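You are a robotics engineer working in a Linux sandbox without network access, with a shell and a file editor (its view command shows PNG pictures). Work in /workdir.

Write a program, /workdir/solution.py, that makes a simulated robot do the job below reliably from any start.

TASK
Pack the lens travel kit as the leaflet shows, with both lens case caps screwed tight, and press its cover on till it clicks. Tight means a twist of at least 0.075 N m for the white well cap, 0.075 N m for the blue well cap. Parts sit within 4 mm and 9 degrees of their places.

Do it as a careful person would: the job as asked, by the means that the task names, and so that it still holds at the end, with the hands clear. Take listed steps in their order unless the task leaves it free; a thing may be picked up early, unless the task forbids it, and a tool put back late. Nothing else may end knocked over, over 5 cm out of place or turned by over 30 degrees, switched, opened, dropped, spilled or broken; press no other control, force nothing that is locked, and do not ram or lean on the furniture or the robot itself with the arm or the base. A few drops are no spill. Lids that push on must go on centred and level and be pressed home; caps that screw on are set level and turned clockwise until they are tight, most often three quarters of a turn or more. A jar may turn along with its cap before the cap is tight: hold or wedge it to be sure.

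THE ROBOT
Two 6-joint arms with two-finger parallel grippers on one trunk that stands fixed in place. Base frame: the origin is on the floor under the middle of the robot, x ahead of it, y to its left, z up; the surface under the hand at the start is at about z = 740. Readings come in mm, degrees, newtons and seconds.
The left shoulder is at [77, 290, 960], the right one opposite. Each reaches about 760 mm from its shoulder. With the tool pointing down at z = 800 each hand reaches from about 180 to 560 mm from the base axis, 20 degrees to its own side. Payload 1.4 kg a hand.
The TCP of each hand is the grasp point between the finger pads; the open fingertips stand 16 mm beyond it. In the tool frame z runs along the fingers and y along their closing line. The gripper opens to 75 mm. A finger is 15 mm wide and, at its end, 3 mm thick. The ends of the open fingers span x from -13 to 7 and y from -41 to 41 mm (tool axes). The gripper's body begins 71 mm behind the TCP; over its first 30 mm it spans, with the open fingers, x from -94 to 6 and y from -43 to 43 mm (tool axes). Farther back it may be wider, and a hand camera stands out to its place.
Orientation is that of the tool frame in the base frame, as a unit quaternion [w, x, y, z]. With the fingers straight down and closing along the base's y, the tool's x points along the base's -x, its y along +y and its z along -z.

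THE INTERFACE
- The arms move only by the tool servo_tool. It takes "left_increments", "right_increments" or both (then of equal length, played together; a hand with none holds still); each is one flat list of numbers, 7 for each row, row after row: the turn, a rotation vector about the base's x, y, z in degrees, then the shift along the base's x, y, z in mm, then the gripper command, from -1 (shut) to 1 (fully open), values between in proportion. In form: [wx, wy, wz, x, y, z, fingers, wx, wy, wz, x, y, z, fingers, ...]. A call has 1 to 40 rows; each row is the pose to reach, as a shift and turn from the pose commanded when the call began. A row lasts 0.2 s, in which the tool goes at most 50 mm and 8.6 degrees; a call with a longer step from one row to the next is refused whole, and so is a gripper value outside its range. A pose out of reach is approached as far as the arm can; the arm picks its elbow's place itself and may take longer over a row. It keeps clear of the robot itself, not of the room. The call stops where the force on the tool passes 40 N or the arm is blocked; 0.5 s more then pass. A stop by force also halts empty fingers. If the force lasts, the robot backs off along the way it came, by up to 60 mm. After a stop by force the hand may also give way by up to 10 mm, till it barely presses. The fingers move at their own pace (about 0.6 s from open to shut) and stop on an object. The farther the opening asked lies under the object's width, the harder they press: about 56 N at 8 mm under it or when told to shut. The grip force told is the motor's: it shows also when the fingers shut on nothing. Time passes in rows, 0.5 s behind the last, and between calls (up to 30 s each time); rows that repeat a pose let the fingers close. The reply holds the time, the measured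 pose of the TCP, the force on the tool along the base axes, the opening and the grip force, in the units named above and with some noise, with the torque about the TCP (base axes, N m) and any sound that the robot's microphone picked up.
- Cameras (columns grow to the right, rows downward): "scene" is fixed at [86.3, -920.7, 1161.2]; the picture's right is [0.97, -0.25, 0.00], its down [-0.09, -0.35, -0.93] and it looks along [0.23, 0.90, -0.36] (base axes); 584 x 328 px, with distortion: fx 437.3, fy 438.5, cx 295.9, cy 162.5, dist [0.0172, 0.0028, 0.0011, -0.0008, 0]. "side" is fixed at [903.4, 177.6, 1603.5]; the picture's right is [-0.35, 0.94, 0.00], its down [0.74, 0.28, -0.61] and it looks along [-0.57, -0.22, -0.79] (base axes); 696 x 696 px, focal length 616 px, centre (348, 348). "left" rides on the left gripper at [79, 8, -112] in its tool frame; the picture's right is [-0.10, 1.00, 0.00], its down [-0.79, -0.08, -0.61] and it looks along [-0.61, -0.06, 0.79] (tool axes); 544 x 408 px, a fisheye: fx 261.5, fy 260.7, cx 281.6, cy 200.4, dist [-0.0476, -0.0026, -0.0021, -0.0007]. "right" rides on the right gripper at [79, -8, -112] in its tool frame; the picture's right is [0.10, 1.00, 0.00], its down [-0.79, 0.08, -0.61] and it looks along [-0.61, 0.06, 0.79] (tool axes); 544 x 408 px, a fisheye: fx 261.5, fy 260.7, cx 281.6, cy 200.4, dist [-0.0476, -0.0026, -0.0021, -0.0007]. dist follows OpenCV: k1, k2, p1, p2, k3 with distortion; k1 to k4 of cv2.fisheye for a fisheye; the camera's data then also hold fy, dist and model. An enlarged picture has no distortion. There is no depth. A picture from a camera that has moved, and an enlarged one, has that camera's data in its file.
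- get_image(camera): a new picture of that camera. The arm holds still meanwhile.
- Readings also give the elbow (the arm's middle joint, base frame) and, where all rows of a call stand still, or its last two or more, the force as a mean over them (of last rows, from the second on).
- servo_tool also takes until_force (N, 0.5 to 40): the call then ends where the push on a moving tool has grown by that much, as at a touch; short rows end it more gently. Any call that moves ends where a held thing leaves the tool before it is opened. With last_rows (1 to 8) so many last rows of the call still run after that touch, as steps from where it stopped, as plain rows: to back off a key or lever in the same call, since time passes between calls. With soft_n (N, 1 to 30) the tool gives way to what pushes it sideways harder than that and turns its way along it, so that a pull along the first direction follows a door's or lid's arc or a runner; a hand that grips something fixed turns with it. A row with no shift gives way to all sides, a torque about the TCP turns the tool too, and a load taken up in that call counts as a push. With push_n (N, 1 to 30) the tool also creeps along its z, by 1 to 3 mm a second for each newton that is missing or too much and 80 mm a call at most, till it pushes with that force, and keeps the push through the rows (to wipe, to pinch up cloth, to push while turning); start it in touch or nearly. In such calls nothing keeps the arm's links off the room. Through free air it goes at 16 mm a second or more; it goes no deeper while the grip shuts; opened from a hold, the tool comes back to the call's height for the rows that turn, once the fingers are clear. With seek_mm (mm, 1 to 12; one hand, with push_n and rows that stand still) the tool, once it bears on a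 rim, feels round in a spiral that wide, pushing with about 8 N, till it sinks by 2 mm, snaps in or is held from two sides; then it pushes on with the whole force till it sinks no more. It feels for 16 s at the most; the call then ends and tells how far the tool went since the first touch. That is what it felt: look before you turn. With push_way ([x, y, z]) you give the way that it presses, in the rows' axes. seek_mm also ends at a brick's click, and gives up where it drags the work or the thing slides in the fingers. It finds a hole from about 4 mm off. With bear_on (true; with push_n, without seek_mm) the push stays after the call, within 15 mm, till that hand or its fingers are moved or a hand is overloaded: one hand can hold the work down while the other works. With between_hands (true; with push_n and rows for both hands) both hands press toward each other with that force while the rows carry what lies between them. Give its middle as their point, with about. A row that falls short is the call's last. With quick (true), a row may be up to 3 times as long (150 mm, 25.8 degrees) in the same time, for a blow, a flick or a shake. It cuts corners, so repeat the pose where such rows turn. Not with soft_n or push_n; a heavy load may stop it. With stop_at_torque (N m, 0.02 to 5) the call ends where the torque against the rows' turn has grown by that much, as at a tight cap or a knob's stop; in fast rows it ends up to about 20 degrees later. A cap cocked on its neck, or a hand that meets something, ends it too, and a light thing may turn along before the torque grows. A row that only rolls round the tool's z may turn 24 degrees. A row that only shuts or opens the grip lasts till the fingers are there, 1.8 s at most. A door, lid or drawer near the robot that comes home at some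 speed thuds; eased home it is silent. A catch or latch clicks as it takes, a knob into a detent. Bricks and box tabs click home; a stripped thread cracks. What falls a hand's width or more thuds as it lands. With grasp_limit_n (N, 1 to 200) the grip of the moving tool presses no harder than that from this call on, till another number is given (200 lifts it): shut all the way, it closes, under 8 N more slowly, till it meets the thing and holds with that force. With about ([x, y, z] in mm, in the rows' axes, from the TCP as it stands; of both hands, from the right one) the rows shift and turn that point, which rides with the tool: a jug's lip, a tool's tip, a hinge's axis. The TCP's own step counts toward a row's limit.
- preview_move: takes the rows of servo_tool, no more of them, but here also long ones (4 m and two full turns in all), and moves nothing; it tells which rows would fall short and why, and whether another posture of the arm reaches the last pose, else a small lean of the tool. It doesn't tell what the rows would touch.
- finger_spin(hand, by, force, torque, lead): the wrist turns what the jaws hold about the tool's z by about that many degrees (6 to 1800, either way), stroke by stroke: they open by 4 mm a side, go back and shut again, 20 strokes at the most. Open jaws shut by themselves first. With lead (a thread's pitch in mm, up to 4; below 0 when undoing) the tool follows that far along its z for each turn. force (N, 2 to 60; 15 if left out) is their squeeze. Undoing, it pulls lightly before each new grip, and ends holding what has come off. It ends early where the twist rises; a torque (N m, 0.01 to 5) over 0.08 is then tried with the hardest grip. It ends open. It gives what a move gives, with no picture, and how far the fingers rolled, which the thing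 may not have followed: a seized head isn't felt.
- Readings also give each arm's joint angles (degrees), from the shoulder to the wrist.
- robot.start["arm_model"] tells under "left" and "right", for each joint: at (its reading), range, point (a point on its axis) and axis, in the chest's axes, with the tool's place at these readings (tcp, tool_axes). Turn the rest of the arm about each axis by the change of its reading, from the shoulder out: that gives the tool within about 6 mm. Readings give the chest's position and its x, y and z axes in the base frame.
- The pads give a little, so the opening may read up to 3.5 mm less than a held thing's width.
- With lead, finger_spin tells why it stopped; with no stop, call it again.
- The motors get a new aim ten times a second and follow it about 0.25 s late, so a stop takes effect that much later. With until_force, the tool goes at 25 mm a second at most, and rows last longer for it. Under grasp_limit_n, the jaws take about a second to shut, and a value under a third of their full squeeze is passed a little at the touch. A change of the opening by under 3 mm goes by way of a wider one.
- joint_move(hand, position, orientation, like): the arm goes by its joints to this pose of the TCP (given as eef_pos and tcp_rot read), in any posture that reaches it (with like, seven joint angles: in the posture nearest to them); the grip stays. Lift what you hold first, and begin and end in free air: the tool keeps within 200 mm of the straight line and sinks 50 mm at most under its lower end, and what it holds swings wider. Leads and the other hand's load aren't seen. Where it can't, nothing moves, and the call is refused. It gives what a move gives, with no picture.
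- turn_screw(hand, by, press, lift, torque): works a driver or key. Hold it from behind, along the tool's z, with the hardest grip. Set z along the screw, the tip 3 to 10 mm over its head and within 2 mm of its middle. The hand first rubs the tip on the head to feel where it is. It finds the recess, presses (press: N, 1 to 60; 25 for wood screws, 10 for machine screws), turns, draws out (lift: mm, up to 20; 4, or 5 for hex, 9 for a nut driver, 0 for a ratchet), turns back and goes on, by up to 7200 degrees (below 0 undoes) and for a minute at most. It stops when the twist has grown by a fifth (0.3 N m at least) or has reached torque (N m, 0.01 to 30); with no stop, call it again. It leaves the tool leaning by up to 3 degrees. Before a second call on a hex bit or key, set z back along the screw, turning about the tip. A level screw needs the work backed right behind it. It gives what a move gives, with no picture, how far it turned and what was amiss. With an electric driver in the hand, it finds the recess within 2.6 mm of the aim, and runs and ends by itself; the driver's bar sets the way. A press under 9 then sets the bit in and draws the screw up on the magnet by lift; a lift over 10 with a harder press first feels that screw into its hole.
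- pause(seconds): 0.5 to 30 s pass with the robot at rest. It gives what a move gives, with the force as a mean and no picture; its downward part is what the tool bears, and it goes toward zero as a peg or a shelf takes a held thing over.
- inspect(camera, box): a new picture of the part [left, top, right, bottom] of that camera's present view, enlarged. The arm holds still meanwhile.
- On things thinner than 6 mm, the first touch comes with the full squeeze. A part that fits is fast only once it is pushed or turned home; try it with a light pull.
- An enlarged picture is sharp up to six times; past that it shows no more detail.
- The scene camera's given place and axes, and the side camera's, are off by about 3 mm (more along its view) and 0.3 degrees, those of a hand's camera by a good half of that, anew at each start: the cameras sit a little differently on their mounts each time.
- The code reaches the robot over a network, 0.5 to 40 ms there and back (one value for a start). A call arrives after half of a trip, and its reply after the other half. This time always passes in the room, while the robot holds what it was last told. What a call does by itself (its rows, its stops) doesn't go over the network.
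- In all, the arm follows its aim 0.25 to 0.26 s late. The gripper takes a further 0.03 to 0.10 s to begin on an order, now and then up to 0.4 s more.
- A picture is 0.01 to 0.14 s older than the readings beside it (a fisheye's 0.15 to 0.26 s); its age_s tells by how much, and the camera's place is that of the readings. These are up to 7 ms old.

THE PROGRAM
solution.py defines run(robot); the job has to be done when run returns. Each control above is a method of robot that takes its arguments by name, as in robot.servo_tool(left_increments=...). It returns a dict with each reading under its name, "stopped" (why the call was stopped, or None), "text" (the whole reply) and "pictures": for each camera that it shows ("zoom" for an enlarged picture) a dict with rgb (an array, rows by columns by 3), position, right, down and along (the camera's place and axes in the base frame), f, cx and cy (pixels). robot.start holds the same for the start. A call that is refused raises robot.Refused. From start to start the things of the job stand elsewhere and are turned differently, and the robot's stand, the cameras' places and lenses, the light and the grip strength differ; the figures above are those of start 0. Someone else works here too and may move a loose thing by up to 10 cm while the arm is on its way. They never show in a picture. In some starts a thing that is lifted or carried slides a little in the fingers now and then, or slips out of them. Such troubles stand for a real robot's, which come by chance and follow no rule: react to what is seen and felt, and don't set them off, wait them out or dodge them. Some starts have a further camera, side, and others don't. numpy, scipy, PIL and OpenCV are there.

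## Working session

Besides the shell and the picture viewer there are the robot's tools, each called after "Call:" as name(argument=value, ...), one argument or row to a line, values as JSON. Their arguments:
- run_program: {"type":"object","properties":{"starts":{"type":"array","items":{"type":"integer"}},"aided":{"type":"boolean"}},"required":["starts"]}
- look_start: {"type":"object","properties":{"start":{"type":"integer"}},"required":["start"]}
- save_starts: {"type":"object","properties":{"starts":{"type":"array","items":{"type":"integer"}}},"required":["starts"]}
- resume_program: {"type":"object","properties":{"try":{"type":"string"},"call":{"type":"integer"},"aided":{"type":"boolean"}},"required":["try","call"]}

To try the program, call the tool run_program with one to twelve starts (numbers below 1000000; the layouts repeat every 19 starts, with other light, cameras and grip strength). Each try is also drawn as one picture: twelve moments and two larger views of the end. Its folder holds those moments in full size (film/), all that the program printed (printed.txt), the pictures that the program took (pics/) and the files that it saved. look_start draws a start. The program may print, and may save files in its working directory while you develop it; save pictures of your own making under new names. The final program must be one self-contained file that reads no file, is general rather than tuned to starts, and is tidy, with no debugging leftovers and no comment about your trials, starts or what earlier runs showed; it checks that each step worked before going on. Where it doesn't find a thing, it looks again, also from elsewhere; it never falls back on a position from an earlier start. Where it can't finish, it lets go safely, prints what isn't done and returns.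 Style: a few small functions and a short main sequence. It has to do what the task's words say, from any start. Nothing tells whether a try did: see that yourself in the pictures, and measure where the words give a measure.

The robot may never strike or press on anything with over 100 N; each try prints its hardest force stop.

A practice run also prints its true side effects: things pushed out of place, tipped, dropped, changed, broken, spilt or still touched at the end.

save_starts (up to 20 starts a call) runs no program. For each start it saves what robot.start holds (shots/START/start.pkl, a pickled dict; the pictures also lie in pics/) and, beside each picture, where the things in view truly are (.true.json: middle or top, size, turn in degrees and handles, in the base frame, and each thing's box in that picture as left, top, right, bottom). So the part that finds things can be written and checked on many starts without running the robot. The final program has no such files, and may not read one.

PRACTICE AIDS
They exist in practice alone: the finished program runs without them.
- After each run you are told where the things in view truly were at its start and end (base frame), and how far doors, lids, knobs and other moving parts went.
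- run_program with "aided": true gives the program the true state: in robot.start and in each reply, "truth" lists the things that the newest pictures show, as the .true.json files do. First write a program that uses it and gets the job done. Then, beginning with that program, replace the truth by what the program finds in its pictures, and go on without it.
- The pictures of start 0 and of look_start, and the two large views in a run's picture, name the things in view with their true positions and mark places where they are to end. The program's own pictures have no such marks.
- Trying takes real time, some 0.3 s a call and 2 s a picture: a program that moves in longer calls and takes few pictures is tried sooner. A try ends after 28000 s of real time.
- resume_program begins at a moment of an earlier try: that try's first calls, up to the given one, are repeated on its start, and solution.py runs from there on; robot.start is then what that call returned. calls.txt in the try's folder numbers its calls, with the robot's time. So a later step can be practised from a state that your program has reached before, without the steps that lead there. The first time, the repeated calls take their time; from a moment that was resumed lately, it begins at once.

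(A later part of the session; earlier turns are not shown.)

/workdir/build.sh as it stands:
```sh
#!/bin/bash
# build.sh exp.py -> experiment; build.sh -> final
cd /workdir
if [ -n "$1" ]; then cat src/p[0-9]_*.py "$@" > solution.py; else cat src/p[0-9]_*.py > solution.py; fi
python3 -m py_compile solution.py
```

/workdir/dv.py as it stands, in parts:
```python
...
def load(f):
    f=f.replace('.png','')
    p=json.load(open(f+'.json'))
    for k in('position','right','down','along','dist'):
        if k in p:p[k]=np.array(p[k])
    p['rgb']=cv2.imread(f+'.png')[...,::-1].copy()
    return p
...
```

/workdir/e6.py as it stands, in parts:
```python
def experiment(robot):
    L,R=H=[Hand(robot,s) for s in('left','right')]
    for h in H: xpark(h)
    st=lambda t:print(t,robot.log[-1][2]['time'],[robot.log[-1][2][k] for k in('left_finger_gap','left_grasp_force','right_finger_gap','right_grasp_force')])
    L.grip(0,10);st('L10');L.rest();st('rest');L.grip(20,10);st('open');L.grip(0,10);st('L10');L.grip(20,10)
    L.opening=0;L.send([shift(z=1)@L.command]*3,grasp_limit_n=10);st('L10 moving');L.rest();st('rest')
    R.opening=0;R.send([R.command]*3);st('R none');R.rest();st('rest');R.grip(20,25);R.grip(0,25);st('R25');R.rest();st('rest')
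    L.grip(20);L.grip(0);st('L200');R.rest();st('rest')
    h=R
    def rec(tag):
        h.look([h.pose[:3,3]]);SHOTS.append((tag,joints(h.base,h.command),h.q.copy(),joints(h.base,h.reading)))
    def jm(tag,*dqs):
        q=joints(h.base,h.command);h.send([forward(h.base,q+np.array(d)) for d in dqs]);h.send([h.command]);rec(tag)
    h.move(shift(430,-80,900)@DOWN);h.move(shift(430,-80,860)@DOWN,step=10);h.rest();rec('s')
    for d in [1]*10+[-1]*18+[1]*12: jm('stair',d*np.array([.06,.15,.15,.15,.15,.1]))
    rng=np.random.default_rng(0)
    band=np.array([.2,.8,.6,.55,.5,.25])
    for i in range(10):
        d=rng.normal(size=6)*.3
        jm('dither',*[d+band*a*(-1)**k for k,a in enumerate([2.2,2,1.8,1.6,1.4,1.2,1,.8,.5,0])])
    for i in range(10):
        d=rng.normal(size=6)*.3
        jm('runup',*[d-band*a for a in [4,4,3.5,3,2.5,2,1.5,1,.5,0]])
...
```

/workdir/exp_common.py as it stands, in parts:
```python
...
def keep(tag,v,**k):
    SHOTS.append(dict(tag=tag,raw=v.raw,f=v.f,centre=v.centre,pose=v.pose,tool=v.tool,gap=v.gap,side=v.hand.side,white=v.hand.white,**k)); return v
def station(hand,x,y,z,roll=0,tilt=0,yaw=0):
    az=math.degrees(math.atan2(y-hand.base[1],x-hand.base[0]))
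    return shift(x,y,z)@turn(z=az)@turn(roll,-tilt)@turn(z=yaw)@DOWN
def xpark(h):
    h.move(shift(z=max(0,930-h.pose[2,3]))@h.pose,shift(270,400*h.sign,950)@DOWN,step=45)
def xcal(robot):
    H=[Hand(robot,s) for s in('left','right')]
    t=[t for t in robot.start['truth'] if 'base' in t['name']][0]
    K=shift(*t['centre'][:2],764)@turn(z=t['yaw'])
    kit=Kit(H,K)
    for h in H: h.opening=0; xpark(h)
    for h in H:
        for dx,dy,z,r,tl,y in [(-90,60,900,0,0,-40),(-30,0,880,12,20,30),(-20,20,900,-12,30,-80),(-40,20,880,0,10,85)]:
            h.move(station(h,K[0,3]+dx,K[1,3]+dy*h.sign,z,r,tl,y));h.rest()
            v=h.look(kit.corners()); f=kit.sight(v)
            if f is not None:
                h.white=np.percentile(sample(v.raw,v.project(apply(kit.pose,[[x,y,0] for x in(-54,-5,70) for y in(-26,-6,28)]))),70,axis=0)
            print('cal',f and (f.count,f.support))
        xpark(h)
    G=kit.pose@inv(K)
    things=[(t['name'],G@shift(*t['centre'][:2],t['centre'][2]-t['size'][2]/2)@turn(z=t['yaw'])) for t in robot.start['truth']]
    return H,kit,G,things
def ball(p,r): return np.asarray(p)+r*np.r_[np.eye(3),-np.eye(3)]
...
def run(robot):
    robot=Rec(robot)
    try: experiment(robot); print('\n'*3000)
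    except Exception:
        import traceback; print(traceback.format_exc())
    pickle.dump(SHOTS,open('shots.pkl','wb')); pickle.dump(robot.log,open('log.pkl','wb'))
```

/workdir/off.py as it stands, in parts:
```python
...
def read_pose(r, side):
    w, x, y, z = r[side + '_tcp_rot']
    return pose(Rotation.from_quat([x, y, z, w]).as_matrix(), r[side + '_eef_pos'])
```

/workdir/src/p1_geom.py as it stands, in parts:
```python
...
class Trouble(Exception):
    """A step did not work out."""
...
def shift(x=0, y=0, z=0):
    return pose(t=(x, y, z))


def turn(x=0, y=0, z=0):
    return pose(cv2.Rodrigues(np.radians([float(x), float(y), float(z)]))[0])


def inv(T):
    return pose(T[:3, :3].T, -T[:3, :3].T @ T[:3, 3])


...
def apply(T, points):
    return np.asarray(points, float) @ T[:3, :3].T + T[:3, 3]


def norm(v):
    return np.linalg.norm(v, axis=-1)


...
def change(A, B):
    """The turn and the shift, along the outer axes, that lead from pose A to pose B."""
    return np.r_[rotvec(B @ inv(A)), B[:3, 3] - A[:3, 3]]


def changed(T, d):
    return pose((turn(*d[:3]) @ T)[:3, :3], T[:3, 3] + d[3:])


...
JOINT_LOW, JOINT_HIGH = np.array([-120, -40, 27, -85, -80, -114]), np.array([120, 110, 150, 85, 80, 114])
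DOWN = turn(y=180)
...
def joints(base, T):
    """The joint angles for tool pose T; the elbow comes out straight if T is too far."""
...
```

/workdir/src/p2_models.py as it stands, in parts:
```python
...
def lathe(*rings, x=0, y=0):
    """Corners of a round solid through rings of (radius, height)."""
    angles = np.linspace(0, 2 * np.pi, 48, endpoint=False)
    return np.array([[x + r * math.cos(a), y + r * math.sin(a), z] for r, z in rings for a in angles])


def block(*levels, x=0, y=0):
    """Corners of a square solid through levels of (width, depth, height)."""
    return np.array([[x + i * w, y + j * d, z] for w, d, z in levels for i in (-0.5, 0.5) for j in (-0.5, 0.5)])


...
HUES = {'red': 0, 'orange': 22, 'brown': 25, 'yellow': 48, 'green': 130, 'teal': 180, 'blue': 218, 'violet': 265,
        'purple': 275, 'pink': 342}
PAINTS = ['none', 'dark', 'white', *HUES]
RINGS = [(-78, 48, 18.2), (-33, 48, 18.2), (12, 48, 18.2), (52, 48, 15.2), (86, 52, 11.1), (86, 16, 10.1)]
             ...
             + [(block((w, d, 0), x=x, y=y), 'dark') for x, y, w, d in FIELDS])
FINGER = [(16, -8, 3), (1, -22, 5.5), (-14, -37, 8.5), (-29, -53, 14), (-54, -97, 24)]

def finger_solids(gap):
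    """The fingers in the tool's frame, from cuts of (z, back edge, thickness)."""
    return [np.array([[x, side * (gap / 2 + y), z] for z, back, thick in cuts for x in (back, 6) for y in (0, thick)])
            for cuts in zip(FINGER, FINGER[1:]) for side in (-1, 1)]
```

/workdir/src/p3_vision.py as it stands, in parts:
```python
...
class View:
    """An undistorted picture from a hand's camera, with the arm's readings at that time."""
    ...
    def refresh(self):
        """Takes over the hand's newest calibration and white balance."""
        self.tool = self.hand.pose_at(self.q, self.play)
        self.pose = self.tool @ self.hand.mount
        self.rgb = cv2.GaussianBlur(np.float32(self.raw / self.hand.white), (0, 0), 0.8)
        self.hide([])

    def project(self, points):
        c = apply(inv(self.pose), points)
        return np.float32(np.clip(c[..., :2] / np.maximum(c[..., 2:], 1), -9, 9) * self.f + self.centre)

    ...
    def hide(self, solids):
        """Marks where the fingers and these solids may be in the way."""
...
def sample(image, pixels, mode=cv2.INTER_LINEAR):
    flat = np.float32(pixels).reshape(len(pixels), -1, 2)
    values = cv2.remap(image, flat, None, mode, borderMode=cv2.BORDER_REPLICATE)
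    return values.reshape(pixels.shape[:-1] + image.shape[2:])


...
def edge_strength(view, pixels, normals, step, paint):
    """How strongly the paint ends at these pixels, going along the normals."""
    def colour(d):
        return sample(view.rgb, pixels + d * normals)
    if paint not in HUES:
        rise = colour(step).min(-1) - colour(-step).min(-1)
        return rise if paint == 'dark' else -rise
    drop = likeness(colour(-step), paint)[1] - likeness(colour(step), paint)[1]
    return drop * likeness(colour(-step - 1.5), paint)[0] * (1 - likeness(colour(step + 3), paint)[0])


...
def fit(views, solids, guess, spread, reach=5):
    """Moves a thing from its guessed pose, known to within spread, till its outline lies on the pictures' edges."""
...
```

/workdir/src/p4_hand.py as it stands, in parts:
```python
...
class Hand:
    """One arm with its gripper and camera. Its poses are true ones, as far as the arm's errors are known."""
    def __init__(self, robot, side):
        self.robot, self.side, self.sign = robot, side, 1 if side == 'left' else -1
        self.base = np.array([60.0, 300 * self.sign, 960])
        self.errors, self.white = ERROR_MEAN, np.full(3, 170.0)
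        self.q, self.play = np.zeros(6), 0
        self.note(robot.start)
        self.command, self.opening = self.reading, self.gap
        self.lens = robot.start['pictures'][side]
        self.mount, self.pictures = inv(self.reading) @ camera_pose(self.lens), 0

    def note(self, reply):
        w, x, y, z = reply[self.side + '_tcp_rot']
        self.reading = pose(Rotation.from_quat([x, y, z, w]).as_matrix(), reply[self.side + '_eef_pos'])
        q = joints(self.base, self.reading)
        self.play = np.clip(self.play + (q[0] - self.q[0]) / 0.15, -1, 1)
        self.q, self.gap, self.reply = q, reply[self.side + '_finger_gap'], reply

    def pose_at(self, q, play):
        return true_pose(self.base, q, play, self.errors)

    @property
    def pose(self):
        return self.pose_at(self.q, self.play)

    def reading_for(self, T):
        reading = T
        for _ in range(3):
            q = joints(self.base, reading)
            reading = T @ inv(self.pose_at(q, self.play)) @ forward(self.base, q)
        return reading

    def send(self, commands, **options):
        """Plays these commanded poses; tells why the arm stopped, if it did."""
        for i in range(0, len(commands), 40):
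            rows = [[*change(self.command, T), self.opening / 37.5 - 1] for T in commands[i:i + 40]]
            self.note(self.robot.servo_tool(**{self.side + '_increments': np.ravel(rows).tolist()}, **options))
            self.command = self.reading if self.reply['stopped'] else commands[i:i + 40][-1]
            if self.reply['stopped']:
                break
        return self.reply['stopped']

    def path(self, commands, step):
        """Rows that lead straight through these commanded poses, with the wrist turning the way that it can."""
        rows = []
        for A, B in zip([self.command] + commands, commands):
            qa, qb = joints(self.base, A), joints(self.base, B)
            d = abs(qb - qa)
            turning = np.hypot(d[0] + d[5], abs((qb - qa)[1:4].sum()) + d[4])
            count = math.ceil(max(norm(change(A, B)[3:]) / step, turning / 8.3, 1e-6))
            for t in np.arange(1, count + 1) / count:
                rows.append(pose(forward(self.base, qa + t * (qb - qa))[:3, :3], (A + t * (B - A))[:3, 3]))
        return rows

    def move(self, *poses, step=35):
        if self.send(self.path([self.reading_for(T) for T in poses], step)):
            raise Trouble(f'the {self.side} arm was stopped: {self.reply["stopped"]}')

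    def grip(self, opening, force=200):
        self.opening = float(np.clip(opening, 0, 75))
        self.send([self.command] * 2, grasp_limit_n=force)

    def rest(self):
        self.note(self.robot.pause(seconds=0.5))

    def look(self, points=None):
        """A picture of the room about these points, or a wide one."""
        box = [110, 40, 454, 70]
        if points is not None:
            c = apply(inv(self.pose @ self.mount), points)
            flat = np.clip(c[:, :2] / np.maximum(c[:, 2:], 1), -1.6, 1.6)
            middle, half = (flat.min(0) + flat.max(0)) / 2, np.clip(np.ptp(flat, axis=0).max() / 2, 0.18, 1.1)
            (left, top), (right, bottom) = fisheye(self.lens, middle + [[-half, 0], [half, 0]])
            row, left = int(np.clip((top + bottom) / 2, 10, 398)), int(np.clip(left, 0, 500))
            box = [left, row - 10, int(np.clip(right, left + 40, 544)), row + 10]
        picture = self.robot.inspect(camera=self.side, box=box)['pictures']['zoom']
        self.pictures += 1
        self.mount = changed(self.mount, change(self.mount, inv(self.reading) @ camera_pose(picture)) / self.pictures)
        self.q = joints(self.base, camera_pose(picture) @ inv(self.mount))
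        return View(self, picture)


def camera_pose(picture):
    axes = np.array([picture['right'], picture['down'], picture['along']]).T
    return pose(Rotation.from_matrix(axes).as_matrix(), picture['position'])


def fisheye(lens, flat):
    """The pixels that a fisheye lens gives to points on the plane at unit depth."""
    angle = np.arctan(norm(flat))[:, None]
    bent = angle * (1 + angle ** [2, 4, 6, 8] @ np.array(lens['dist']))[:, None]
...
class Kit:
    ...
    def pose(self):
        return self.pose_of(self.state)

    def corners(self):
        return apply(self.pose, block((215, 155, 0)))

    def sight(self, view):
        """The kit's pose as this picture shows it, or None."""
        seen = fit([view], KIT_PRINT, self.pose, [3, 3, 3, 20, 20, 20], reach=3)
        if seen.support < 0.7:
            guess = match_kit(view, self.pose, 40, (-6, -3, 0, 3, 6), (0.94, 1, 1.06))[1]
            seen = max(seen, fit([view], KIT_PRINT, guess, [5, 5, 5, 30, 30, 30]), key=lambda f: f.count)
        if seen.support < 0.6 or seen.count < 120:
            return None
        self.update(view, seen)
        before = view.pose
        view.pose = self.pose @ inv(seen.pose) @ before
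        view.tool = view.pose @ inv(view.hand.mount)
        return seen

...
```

View /workdir/tmp/a.png

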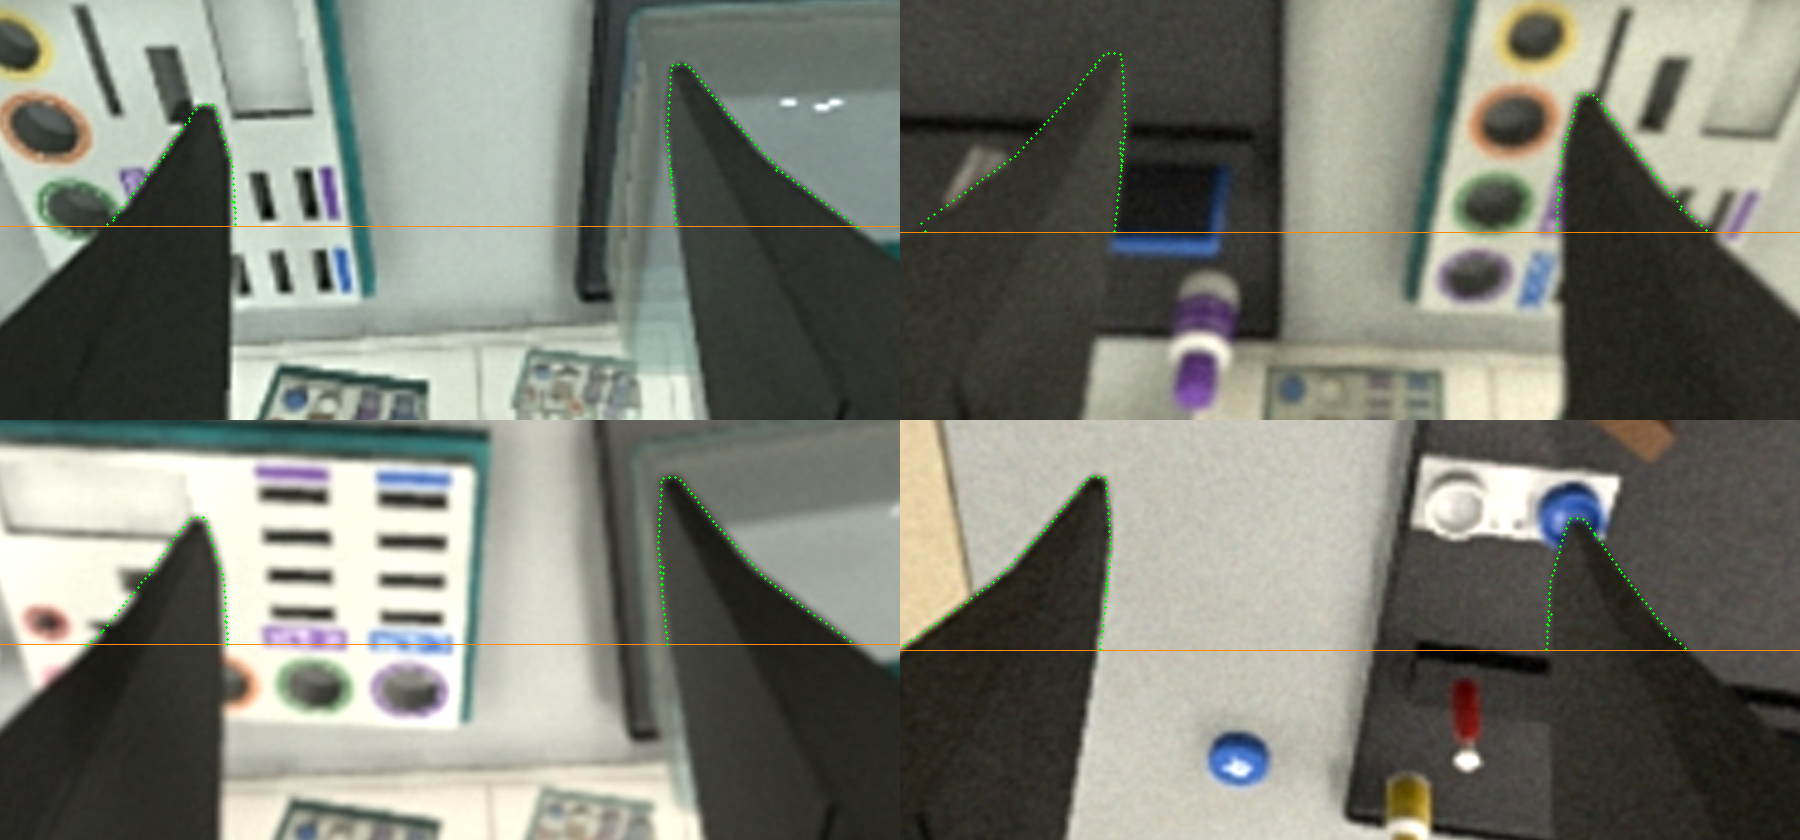

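```bash
cd /workdir && python3 - <<'E'
s=open('src/p2_models.py').read()
s=s.replace('''def block(*levels, x=0, y=0):
    """Corners of a square solid through levels of (width, depth, height)."""
    return np.array([[x + i * w, y + j * d, z] for w, d, z in levels for i in (-0.5, 0.5) for j in (-0.5, 0.5)])
''','''def block(*levels, x=0, y=0, bevel=0):
    """Corners of a square solid through levels of (width, depth, height)."""
    return np.unique([[x + i * (w / 2 - b), y + j * (d / 2 - bevel + b), z]
                      for w, d, z in levels for i in (-1, 1) for j in (-1, 1) for b in (0, bevel)], axis=0)
''')
s=s.replace("['none', 'dark', 'white', *HUES]","['none', 'clear', 'dark', 'white', *HUES]")
s=s.replace("FINGER = [(16, -8, 3), (1, -22, 5.5), (-14, -37, 8.5), (-29, -53, 14), (-54, -97, 24)]","FINGER = [(16, -7, 2.5), (1, -22, 4.9), (-14, -37, 8.2), (-29, -53, 14.8), (-54, -97, 24)]")
s+='''def blister(paint):
    return [(block((18, 5.5, 0), (28, 7, 6), (28, 7, 42), (26, 7, 45), (21, 5.5, 46), bevel=0.6), paint)]


def bottle(paint, radius=14, label=16, shoulder=44, neck=9.7):
    return [(lathe((radius - 1.5, 0), (radius, 1.5), (radius, label)), 'clear'),
            (lathe((radius, label), (radius, shoulder - 2)), paint),
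            (lathe((radius, shoulder - 2), (radius, shoulder), (neck, shoulder + 4)), 'clear'),
            (lathe((neck, shoulder + 4), (neck, shoulder + 24), (neck - 1.3, shoulder + 26)), paint)]


def cap(paint):
    return [(lathe((16.15, 0), (16.15, 10), (15.1, 11)), paint)]


CASE = [(block((78.2, 32.4, 7.3)), 'white'), (lathe((12.8, 7.3), (12.8, 17.8), x=-23), 'clear'),
        (lathe((12.8, 7.3), (12.8, 17.8), x=23), 'blue')]
MIRROR = [(block((44, 4, 0), (50, 5, 4), (50, 5, 63), (48, 4, 64), bevel=0.4), 'blue')]
WIPES = [(block((36, 12, 0), (36, 12, 57), bevel=0.4), 'brown')]
TUBE = [(lathe((6, 0), (7, 1.5), (7, 50)), 'clear'), (lathe((7, 50), (7, 65), (6, 66)), 'pink')]
WAND = [(lathe((5, 0), (6, 1.5), (6, 38), (3.2, 46)), 'red'), (lathe((2.3, 46), (2.3, 51)), 'clear'),
        (lathe((2.3, 51), (5.1, 57)), 'clear')]
HANDLE = [(block((55, 15, 73), (55, 15, 86.4), (50.4, 10.4, 88.7), bevel=2.2), 'teal')]


'''
open('src/p2_models.py','w').write(s)
s=open('src/p3_vision.py').read()
s=s.replace("return rise if paint == 'dark' else -rise","return {'dark': rise, 'white': -rise, 'clear': abs(rise)}[paint]")
s=s.replace("self.pose = self.tool @ self.hand.mount","self.pose = self.tool @ self.hand.camera")
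open('src/p3_vision.py','w').write(s)
s=open('src/p4_hand.py').read()
s=s.replace("camera_pose(self.lens), 0\n","camera_pose(self.lens), 0\n        self.mount_error = np.eye(4)\n")
s=s.replace("    def reading_for(","    @property\n    def camera(self):\n        return self.mount_error @ self.mount\n\n    def reading_for(")
s=s.replace("inv(self.pose @ self.mount)","inv(self.pose @ self.camera)").replace("inv(view.hand.mount)","inv(view.hand.camera)")
s=s.replace('''        return View(self, picture)
''','''        return View(self, picture)

    def sight_fingers(self, views):
        """Learns how the camera sits on the gripper, from pictures that show the open fingers."""
        for view in views:
            view.pose = self.mount
            view.free[:] = 0
            view.free[:int(view.project([6, 0, -22])[1])] = 1
        fingers = [(solid, 'dark') for solid in finger_solids(75)]
        self.mount_error = inv(fit(views, fingers, np.eye(4), [0.01, 0.01, 0.01, 1.5, 1.5, 2]).pose)
''')
open('src/p4_hand.py','w').write(s)
s=open('exp_common.py').read()
i=s.index("    for h in H: h.opening=0");j=s.index("    G=kit.pose")
s=s[:i]+'''    for h in H: xpark(h)
    for h in H:
        V=[];W=[]
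        for dx,dy,z,r,tl,y in [(-90,60,900,0,0,-40),(-30,0,880,12,20,30),(-20,20,900,-12,30,-80),(-40,20,880,0,10,85)]:
            h.move(station(h,K[0,3]+dx,K[1,3]+dy*h.sign,z,r,tl,y));h.rest()
            V.append(h.look(kit.corners()));W.append(h.look())
        h.sight_fingers(W);print('mount',h.mount_error[:3,3])
        for v in V:
            v.refresh();f=kit.sight(v)
            if f is not None:
                h.white=np.percentile(sample(v.raw,v.project(apply(kit.pose,[[x,y,0] for x in(-54,-5,70) for y in(-26,-6,28)]))),70,axis=0)
        xwatch(h,kit)
'''+s[j:]
s+='''def xwatch(h,kit):
    c=kit.pose[:3,3];p=np.array([300,c[1]+330*h.sign,900])
    T=shift(*p)@turn(z=math.degrees(math.atan2(c[1]-p[1],c[0]-p[0])))@turn(y=-35)@DOWN
    h.move(shift(z=max(0,900-h.pose[2,3]))@h.pose,T,step=45)
def xsync(h):
    if norm(change(h.command,h.reading))>12: raise Trouble('desync %s'%change(h.command,h.reading))
def around(solids,T,m=8):
    P=apply(T,np.vstack([c for c,_ in solids]));return (P[:,None]+ball([0,0,0],m)).reshape(-1,3)
def xpick(h,name,solids,P,g,w,force=200):
    h.opening=min(75,w+16);T=P@g
    h.move(shift(z=max(0,900-h.pose[2,3]))@h.pose,shift(z=900-T[2,3])@T,shift(z=50)@T);h.rest();xsync(h)
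    v=h.look(around(solids,P,12));f=fit([v],solids,P,[.5,.5,8,6,6,.5],6);P=f.pose;T=P@g;keep(name+' pre',v,P=P)
    h.move(shift(z=-2)@T,step=12);h.grip(0,force);T=h.pose;held=inv(T)@P
    h.move(shift(z=30)@T,step=8);h.move(shift(z=900-T[2,3])@T);h.rest()
    v=h.look(around(solids,h.pose@held));f2=fit([v],solids,h.pose@held,[2,2,3,2,2,1.5],4);keep(name+' lift',v,P=f2.pose)
    print(name,'pre %.2f lift %.2f'%(f.support,f2.support),change(h.pose@held,f2.pose),'gap',h.gap,h.reply[h.side+'_grasp_force'])
    return inv(h.pose)@f2.pose
def xhover(h,o,kit,name,solids,held,seat,z=12):
    T=kit.pose@seat@inv(held)
    h.move(shift(z=900-T[2,3])@T,shift(z=z)@T) if h.pose[2,3]>880 else h.move(shift(z=z)@T)
    h.rest();xsync(h);V=[]
    for a in(h,o):
        k=a.look(kit.corners());k.hide([apply(h.pose@held,c) for c,_ in solids]);f=kit.sight(k);v=a.look(around(solids,h.pose@held))
        if f: v.pose,v.tool=k.pose,k.tool
        V.append(v)
    V[1].hide([apply(V[0].tool,c) for c in finger_solids(h.gap)])
    P=V[0].tool@held;f1=fit(V[:1],solids,P,[2,2,2,2,2,1.5],4);f2=fit(V,solids,P,[2,2,2,2,2,1.5],4)
    keep(name+' own',V[0],P=f2.pose);keep(name+' other',V[1],P=f2.pose)
    print(' hover %.2f %.2f'%(f1.support,f2.support),'two-prior',change(P,f2.pose),'one-two',change(f2.pose,f1.pose),'local',change(h.pose,V[0].tool)[3:])
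    return inv(h.pose)@f2.pose
'''
open('exp_common.py','w').write(s)
E
cat > e7.py <<'E'
def trials(h,kit,held,seat,depth,plan):
    K=kit.pose@seat
    rel=lambda:change(np.eye(4),inv(K)@h.pose@held)
    for mode,dx,dy in plan:
        T=K@shift(dx,dy)@inv(held)
        h.move(shift(z=10)@T,step=10);h.move(shift(z=1)@T,step=4);xsync(h);a=rel();t0=h.reply['time'];c=h.command
        if mode=='plain': h.send(h.path([shift(z=-14)@c],2))
        if mode=='wig': h.send([shift(r*math.cos(k*1.26),r*math.sin(k*1.26),-min(3+k*.6,13))@c for k in range(25) for r in [min(1+k*.3,6)]]+[shift(z=-13)@c]*2)
        if mode=='seek': h.send([c]*3,push_n=8,seek_mm=5);print('     after seek',change(c,h.reading),h.reply['stopped']);h.command=h.reading
        print('  ',mode,dx,dy,'at',a[3:],'->',rel(),'t %.1f'%(h.reply['time']-t0))
        h.move(shift(z=12)@K@inv(held),step=6)
        if mode=='seek': print('     resync',change(h.command,h.reading));h.command=shift(z=2.5)@h.reading
def finish(h,kit,held,seat,depth):
    T=kit.pose@seat@inv(held);h.move(shift(z=1)@T,step=4);c=h.command
    h.send([shift(r*math.cos(k*1.26),r*math.sin(k*1.26),-min(3+k*.6,13))@c for k in range(20) for r in [min(1+k*.3,5)]])
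    h.move(shift(z=-depth-6)@T,step=4);print('  final',change(np.eye(4),inv(kit.pose@seat)@h.pose@held))
    h.grip(h.gap+7);h.move(shift(z=30)@h.pose,step=10)
def experiment(robot):
    (L,R),kit,G,things=xcal(robot)
    get=lambda n:[T for m,T in things if n in m][0]
    PL=[('plain',0,0)]*3+[('plain',0,2),('plain',0,-2),('wig',0,0),('wig',0,2),('wig',0,-2),('wig',2,3.5),('wig',-2,-3.5),('seek',0,2.5)]
    for name,h,o,solids,P,zg,w,seat,angles in [
        ('blister',L,R,blister('blue'),get('blue lens'),49,7,shift(-78,4),(0,180)),
        ('mirror',R,L,MIRROR,get('mirror'),66,5,shift(42,16),(0,180)),
        ('wipes',R,L,WIPES,G@shift(233,-300,740)@turn(z=11),59,12,shift(30,-10),(0,180)),
        ('wand',R,L,WAND,get('wand'),42,12,shift(86,16),(90,270)),
        ('tube',R,L,TUBE,get('tube'),68,14,shift(86,52),(90,270)),
        ('bottle',R,L,bottle('green'),shift(*get('saline')[:3,3])@turn(z=180),68,19,shift(-33,48),(0,180))]:
        g=min([shift(z=zg)@turn(z=a)@DOWN for a in angles],key=lambda g:abs(joints(h.base,P@g)[5]))
        seat=min([seat,seat@turn(z=180)],key=lambda s:abs(joints(h.base,kit.pose@s@g)[5]))
        if name=='mirror': xwatch(L,kit)
        held=xpick(h,name,solids,P,g,w)
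        held=xhover(h,o,kit,name,solids,held,seat)
        trials(h,kit,held,seat,18,PL)
        held=xhover(h,o,kit,name,solids,held,seat);print('  kit',kit.state[-3:])
        finish(h,kit,held,seat,18)
    xpark(R)
E
./build.sh exp_common.py e7.py
```

```text
(no output)
```

Call:
run_program(
  starts=[0],
  aided=true,
)

```text
start 0: the program ran to its end; ended at 69 s after 47 calls; force stops 0; side effects: kit lens blue is still touched; picture: runs/012_start0/film.png
truly, at the start (base frame, mm): travel kit base middle [443.0, -10.0, 752.0], turned 178.0 degrees; blue lens blister middle [361.0, 384.0, 769.0], turned -93.0 degrees; purple lens blister middle [359.0, 340.0, 769.0], turned -93.0 degrees; purple lens blister middle [357.0, 296.0, 769.0], turned -93.0 degrees; blue lens blister middle [353.0, 208.0, 769.0], turned -93.0 degrees; purple lens blister middle [309.0, 386.0, 769.0], turned -93.0 degrees; blue lens blister middle [307.0, 342.0, 769.0], turned -93.0 degrees; blue lens blister middle [303.0, 255.0, 769.0], turned -93.0 degrees; purple lens blister middle [301.0, 211.0, 769.0], turned -93.0 degrees; sealed solution bottle middle [553.0, -191.0, 779.0], turned 4.0 degrees; sealed saline bottle middle [286.0, -194.0, 779.0], turned -115.0 degrees; sealed cleaner bottle middle [465.0, -451.0, 775.0], turned 105.0 degrees; sealed drops bottle middle [536.0, -300.0, 774.0], turned -173.0 degrees; tweezers tube middle [465.0, -283.0, 779.0], turned -90.0 degrees; lens wand middle [465.0, -348.0, 774.0], turned -90.0 degrees; pocket mirror middle [465.0, -203.0, 778.0], turned -90.0 degrees
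truly, at the end (base frame, mm): travel kit base middle [443.0, -10.0, 752.0], turned 178.0 degrees; blue lens blister middle [475.0, 99.0, 869.0], turned -154.0 degrees; purple lens blister middle [359.0, 340.0, 769.0], turned -93.0 degrees; purple lens blister middle [357.0, 296.0, 769.0], turned -93.0 degrees; blue lens blister middle [353.0, 208.0, 769.0], turned -93.0 degrees; purple lens blister middle [309.0, 386.0, 769.0], turned -93.0 degrees; blue lens blister middle [307.0, 342.0, 769.0], turned -93.0 degrees; blue lens blister middle [303.0, 255.0, 769.0], turned -93.0 degrees; purple lens blister middle [301.0, 211.0, 769.0], turned -93.0 degrees; sealed solution bottle middle [553.0, -191.0, 779.0], turned 4.0 degrees; sealed saline bottle middle [286.0, -194.0, 779.0], turned -115.0 degrees; sealed cleaner bottle middle [465.0, -451.0, 775.0], turned 105.0 degrees; sealed drops bottle middle [536.0, -300.0, 774.0], turned -173.0 degrees; tweezers tube middle [465.0, -283.0, 779.0], turned -90.0 degrees; lens wand middle [465.0, -348.0, 774.0], turned -90.0 degrees; pocket mirror middle [465.0, -203.0, 778.0], turned -90.0 degrees
mount [ 1.51  0.3  -0.61]
mount [-0.23 -1.37 -1.27]
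blister pre 0.84 lift 0.96 [ 0.57 -0.2  -3.8   1.17 -1.4  -0.31] gap 5.9 56.2
   TEXT 46 servo_tool ['left hand out of reach, approached as far as the arm can: row 10 (row 10: joint 4 at its end (1 is at the shoulder); short by 23.0 mm and 4.0 degrees)']
Traceback (most recent call last):
  File "solution.py", line 537, in run
    try: experiment(robot); print('\n'*3000)
         ~~~~~~~~~~^^^^^^^
  File "solution.py", line 603, in experiment
    held=xhover(h,o,kit,name,solids,held,seat)
  File "solution.py", line 561, in xhover
    h.rest();xsync(h);V=[]
             ~~~~~^^^
  File "solution.py", line 546, in xsync
    if norm(change(h.command,h.reading))>12: raise Trouble('desync %s'%change(h.command,h.reading))
                                             ^^^^^^^^^^^^^^^^^^^^^^^^^^^^^^^^^^^^^^^^^^^^^^^^^^^^^^
<run_path>.Trouble: desync [  0.62  -0.03  24.4  -45.24 114.07  69.96]
```

```bash
cd /workdir && grep . runs/012_start0/printed.txt | tr -s ' ' | cut -c1-220 | head -130
```

```text
mount [ 1.51 0.3 -0.61]
mount [-0.23 -1.37 -1.27]
blister pre 0.84 lift 0.96 [ 0.57 -0.2 -3.8 1.17 -1.4 -0.31] gap 5.9 56.2
 TEXT 46 servo_tool ['left hand out of reach, approached as far as the arm can: row 10 (row 10: joint 4 at its end (1 is at the shoulder); short by 23.0 mm and 4.0 degrees)']
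Traceback (most recent call last):
 File "solution.py", line 537, in run
 try: experiment(robot); print('\n'*3000)
 ~~~~~~~~~~^^^^^^^
 File "solution.py", line 603, in experiment
 held=xhover(h,o,kit,name,solids,held,seat)
 File "solution.py", line 561, in xhover
 h.rest();xsync(h);V=[]
 ~~~~~^^^
 File "solution.py", line 546, in xsync
 if norm(change(h.command,h.reading))>12: raise Trouble('desync %s'%change(h.command,h.reading))
 ^^^^^^^^^^^^^^^^^^^^^^^^^^^^^^^^^^^^^^^^^^^^^^^^^^^^^^
<run_path>.Trouble: desync [ 0.62 -0.03 24.4 -45.24 114.07 69.96]
```

```bash
cd /workdir
python3 - <<'E'
s=open('src/p4_hand.py').read()
i=s.index("    def send(");j=s.index("    def path(")
s=s[:i]+'''    def reaches(self, T):
        q = joints(self.base, self.reading_for(T))
        return bool(np.all((JOINT_LOW < q) & (q < JOINT_HIGH)))

    def eased(self, T):
        """T, with the tool leaning outwards as far as the arm needs to reach it."""
        swing = math.radians(joints(self.base, T)[0])
        leaning = (changed(T, [a * math.sin(swing), -a * math.cos(swing), 0, 0, 0, 0]) for a in range(0, 80, 2))
        return next(filter(self.reaches, leaning), T)

    def send(self, commands, **options):
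        """Plays these commanded poses; tells why the arm stopped, if it did."""
        for i in range(0, len(commands), 40):
            rows = [[*change(self.command, T), self.opening / 37.5 - 1] for T in commands[i:i + 40]]
            self.note(self.robot.servo_tool(**{self.side + '_increments': np.ravel(rows).tolist()}, **options))
            if self.reply['stopped'] or 'out of reach' in self.reply['text']:
                self.command = self.reading
                return self.reply['stopped'] or 'out of reach'
            self.command = commands[i:i + 40][-1]
        return None

'''+s[j:]
s=s.replace('''        if self.send(self.path([self.reading_for(T) for T in poses], step)):
            raise Trouble(f'the {self.side} arm was stopped: {self.reply["stopped"]}')''','''        why = self.send(self.path([self.reading_for(self.eased(T)) for T in poses], step))
        if why:
            raise Trouble(f'the {self.side} arm was stopped: {why}')''')
open('src/p4_hand.py','w').write(s)
s=open('exp_common.py').read()
s=s.replace("import traceback; print(traceback.format_exc())","import traceback; print(traceback.format_exc()[-600:]); print('\\n'*3000)")
open('exp_common.py','w').write(s)
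E
sed -i 's/49,7,shift(-78,4)/49,7,shift(-30,-36)/' e7.py; ./build.sh exp_common.py e7.py
```

```text
(no output)
```

Call:
run_program(
  starts=[0],
  aided=true,
)

```text
start 0: the program ran to its end; ended at 167 s after 97 calls; force stops 0; side effects: kit lens blue is still touched; picture: runs/013_start0/film.png
truly, at the start (base frame, mm): travel kit base middle [443.0, -10.0, 752.0], turned 178.0 degrees; blue lens blister middle [361.0, 384.0, 769.0], turned -93.0 degrees; purple lens blister middle [359.0, 340.0, 769.0], turned -93.0 degrees; purple lens blister middle [357.0, 296.0, 769.0], turned -93.0 degrees; blue lens blister middle [353.0, 208.0, 769.0], turned -93.0 degrees; purple lens blister middle [309.0, 386.0, 769.0], turned -93.0 degrees; blue lens blister middle [307.0, 342.0, 769.0], turned -93.0 degrees; blue lens blister middle [303.0, 255.0, 769.0], turned -93.0 degrees; purple lens blister middle [301.0, 211.0, 769.0], turned -93.0 degrees; sealed solution bottle middle [553.0, -191.0, 779.0], turned 4.0 degrees; sealed saline bottle middle [286.0, -194.0, 779.0], turned -115.0 degrees; sealed cleaner bottle middle [465.0, -451.0, 775.0], turned 105.0 degrees; sealed drops bottle middle [536.0, -300.0, 774.0], turned -173.0 degrees; tweezers tube middle [465.0, -283.0, 779.0], turned -90.0 degrees; lens wand middle [465.0, -348.0, 774.0], turned -90.0 degrees; pocket mirror middle [465.0, -203.0, 778.0], turned -90.0 degrees
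truly, at the end (base frame, mm): travel kit base middle [445.0, -10.0, 752.0], turned 178.0 degrees; blue lens blister middle [468.0, 26.0, 787.0], turned -180.0 degrees; purple lens blister middle [359.0, 340.0, 769.0], turned -93.0 degrees; purple lens blister middle [357.0, 296.0, 769.0], turned -93.0 degrees; blue lens blister middle [353.0, 208.0, 769.0], turned -93.0 degrees; purple lens blister middle [309.0, 386.0, 769.0], turned -93.0 degrees; blue lens blister middle [307.0, 342.0, 769.0], turned -93.0 degrees; blue lens blister middle [303.0, 255.0, 769.0], turned -93.0 degrees; purple lens blister middle [301.0, 211.0, 769.0], turned -93.0 degrees; sealed solution bottle middle [553.0, -191.0, 779.0], turned 4.0 degrees; sealed saline bottle middle [286.0, -194.0, 779.0], turned -115.0 degrees; sealed cleaner bottle middle [465.0, -451.0, 775.0], turned 105.0 degrees; sealed drops bottle middle [536.0, -300.0, 774.0], turned -173.0 degrees; tweezers tube middle [465.0, -283.0, 779.0], turned -90.0 degrees; lens wand middle [465.0, -348.0, 774.0], turned -90.0 degrees; pocket mirror middle [465.0, -203.0, 778.0], turned -90.0 degrees
```

```bash
cd /workdir; grep . runs/013_start0/printed.txt | tr -s ' ' | cut -c1-220 | head -130
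```

```text
mount [ 1.6 0.28 -0.55]
mount [-0.16 -1.55 -1.36]
blister pre 0.84 lift 0.96 [ 0.15 0.21 -3.28 0.63 1.39 0.08] gap 5.9 55.4
 hover 0.90 0.95 two-prior [-0.48 0.16 1. -1.19 0.19 1.76] one-two [ 0.34 -0.44 -1.35 1.17 -0.37 -1.71] local [ 0.08 -0.12 0.08]
 plain 0 0 at [-4.36 1. 3.16] -> [ 2.43 4.31 0.12 -5.1 2.59 1.35] t 1.9
 plain 0 0 at [-4.49 2.11 2.72] -> [ 2.44 4.07 0.01 -4.16 2.02 0.81] t 2.0
 plain 0 0 at [-2.02 1.43 1.68] -> [ 1.78 3.03 -0. -0.16 0.02 -8. ] t 2.1
 plain 0 2 at [-4.36 3.31 4.66] -> [ 3.09 5.46 0.23 -6.06 4.28 1.23] t 2.0
 plain 0 -2 at [-3.35 0.89 2.94] -> [ 2.23 3.16 0.01 -0.53 0.03 -6.16] t 2.1
 wig 0 0 at [-3.02 1.01 4.09] -> [ 1.89 3.04 -0.36 -1.12 1.71 -11.21] t 6.1
 wig 0 2 at [-5.01 3.69 2.58] -> [ 3.19 5.7 0.03 -4.87 4.66 0.89] t 6.0
 wig 0 -2 at [-1.96 0.28 2.12] -> [ 2.33 3.5 -0.33 -1.85 1.18 -11. ] t 6.0
 wig 2 3.5 at [0.15 4.42 2.15] -> [ 2.66 4.55 0.01 -4.53 6.84 1.47] t 6.0
 wig -2 -3.5 at [-5.43 -0.18 3.01] -> [ 2.57 3.04 -0.32 -1.93 0.49 -10.88] t 5.9
 TEXT 94 servo_tool ['the left tool went since the first touch: [-0.6, -1.4, -0.2]']
 after seek [-3.81 -5.34 0.25 -1.41 -2.45 -2.34] None
 seek 0 2.5 at [-3.44 5.45 2.84] -> [ 6.48 10.7 0.22 -7.32 10.2 0.62] t 17.7
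 resync [ -1.17 -0.85 0.26 0.75 -5.38 -12.11]
n
 try: experiment(robot); print('\n'*3000)
 ~~~~~~~~~~^^^^^^^
 File "solution.py", line 617, in experiment
 held=xhover(h,o,kit,name,solids,held,seat);print(' kit',kit.state[-3:])
 File "solution.py", line 573, in xhover
 h.rest();xsync(h);V=[]
 ~~~~~^^^
 File "solution.py", line 558, in xsync
 if norm(change(h.command,h.reading))>12: raise Trouble('desync %s'%change(h.command,h.reading))
 ^^^^^^^^^^^^^^^^^^^^^^^^^^^^^^^^^^^^^^^^^^^^^^^^^^^^^^
<run_path>.Trouble: desync [ 1.25 2.35 -0.09 -10.12 2.5 -11.31]
```

```bash
cd /workdir && cat > sync.py <<'E'
from off import *
run,s,a,b=sys.argv[1],sys.argv[2],int(sys.argv[3]),int(sys.argv[4])
L=pickle.load(open(f'runs/{run}/log.pkl','rb'));st=pickle.load(open(f'shots/{int(run.split("start")[1])}/start.pkl','rb'))
C=read_pose(st,s);base=np.array([60,300 if s=='left' else -300,960.])
for i,(n,k,r,_) in enumerate(L):
    if s+'_increments' in k: C=changed(C,np.array(k[s+'_increments'][-7:-1]))
    if s+'_eef_pos' in r and a<=i<b:
        R=read_pose(r,s);print(i+1,n[:5],len(k.get(s+'_increments',[]))//7,r['time'],change(C,R).round(1),joints(base,C).round(0),np.round(r[s+'_force']))
E
python3 sync.py 013_start0 left 34 66 | tr -s ' '
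```

```text
36 servo 0 52.5 [ 0.3 -0.2 0.2 2. 0.2 0.2] [ 20. -6. 131. 54. 37. 85.] [ 2. -0. -0.]
37 servo 22 57.4 [-0.1 -0.7 -0.2 1.5 1.1 1.9] [ 23. 22. 111. 49. 1. -63.] [ 1. -1. 2.]
38 pause 0 58.4 [-0.1 -0.7 -0.2 1.5 0.7 2.1] [ 23. 22. 111. 49. 1. -63.] [-0. 0. 1.]
40 servo 5 60.2 [-0. -0.2 0.2 0.2 0.8 3.5] [ 23. 28. 116. 38. 2. -63.] [5. 1. 0.]
41 servo 2 61.4 [-0. -0.1 0.1 -0. -0.6 2.5] [ 23. 28. 116. 38. 2. -63.] [1. 1. 2.]
42 servo 5 62.9 [-0.1 0.2 0.1 -2.4 -0.4 -3.3] [ 23. 23. 114. 44. 2. -63.] [-0. 1. -1.]
43 servo 3 64.1 [-0.1 0.2 0. 0.2 -0. -1.7] [ 23. 17. 105. 60. 2. -63.] [-0. 0. -2.]
44 pause 0 65.1 [-0.1 0. 0. 0.7 0.2 -2. ] [ 23. 17. 105. 60. 2. -63.] [-1. -0. -2.]
46 servo 14 68.5 [ 0.1 0.1 -0. 1. 1.4 1.2] [-30. 66. 38. 72. 3. -31.] [-0. 0. 1.]
47 pause 0 69.5 [ 0.1 -0. -0. 1. 1.4 1.5] [-30. 66. 38. 72. 3. -31.] [-1. 1. 0.]
52 servo 1 70.6 [-0.1 -0.2 0.3 1.5 0.6 2.9] [-30. 67. 37. 72. 2. -30.] [-6. 3. -0.]
53 servo 3 71.9 [-0.3 -0.3 0.3 1.5 1.3 1.9] [-30. 73. 28. 77. 2. -30.] [-14. 7. 0.]
54 servo 7 73.8 [-0.6 -0.8 0.1 1.5 -0.6 14. ] [-30. 72. 31. 74. 2. -30.] [ 4. -2. 4.]
55 servo 5 75.3 [ 0.2 0.5 0. 0.6 0.3 -4.7] [-30. 67. 36. 72. 2. -30.] [ 6. -2. -2.]
56 servo 1 76.1 [ 0.2 0.6 -0. -0.3 1.4 -3.6] [-30. 67. 37. 72. 2. -30.] [-11. 7. -2.]
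57 servo 3 77.2 [-0.3 -0.2 0. 1.5 -0.2 1.5] [-30. 73. 28. 77. 2. -30.] [-2. 1. 0.]
58 servo 7 79.2 [-0.6 -0.5 0. 0.9 0.1 13.5] [-30. 72. 31. 74. 2. -30.] [-1. 0. 5.]
59 servo 5 80.7 [-0.1 0.3 0. -0.9 0.4 -2.6] [-30. 67. 36. 72. 2. -30.] [-2. 1. -2.]
60 servo 1 81.5 [-0.1 0.1 0. -0.4 -0.1 -0.3] [-30. 67. 37. 72. 2. -30.] [-1. 1. 0.]
61 servo 3 82.6 [-0.1 0. -0. -1.1 -0.1 0.5] [-30. 73. 28. 77. 2. -30.] [ 2. -1. -0.]
62 servo 7 84.7 [ 0.1 0.5 0.1 -2.1 1.9 4.9] [-30. 72. 31. 74. 2. -30.] [-13. 6. 1.]
63 servo 5 86.3 [ 0.2 0.5 -0.1 -1.7 0.1 -4.1] [-30. 67. 36. 72. 2. -30.] [10. -6. 0.]
64 servo 1 87.1 [ 0.1 0.6 0.1 -1.8 2. -2.3] [-30. 68. 35. 73. 2. -30.] [ 0. 0. -0.]
65 servo 3 88.2 [-0. 0.2 0.1 0.2 1. 3.4] [-30. 68. 37. 70. 2. -30.] [-3. 1. 0.]
66 servo 7 90.2 [-0.2 -0.2 0.2 1.7 0.3 13.9] [-30. 68. 40. 68. 2. -30.] [ 5. -3. 5.]
```

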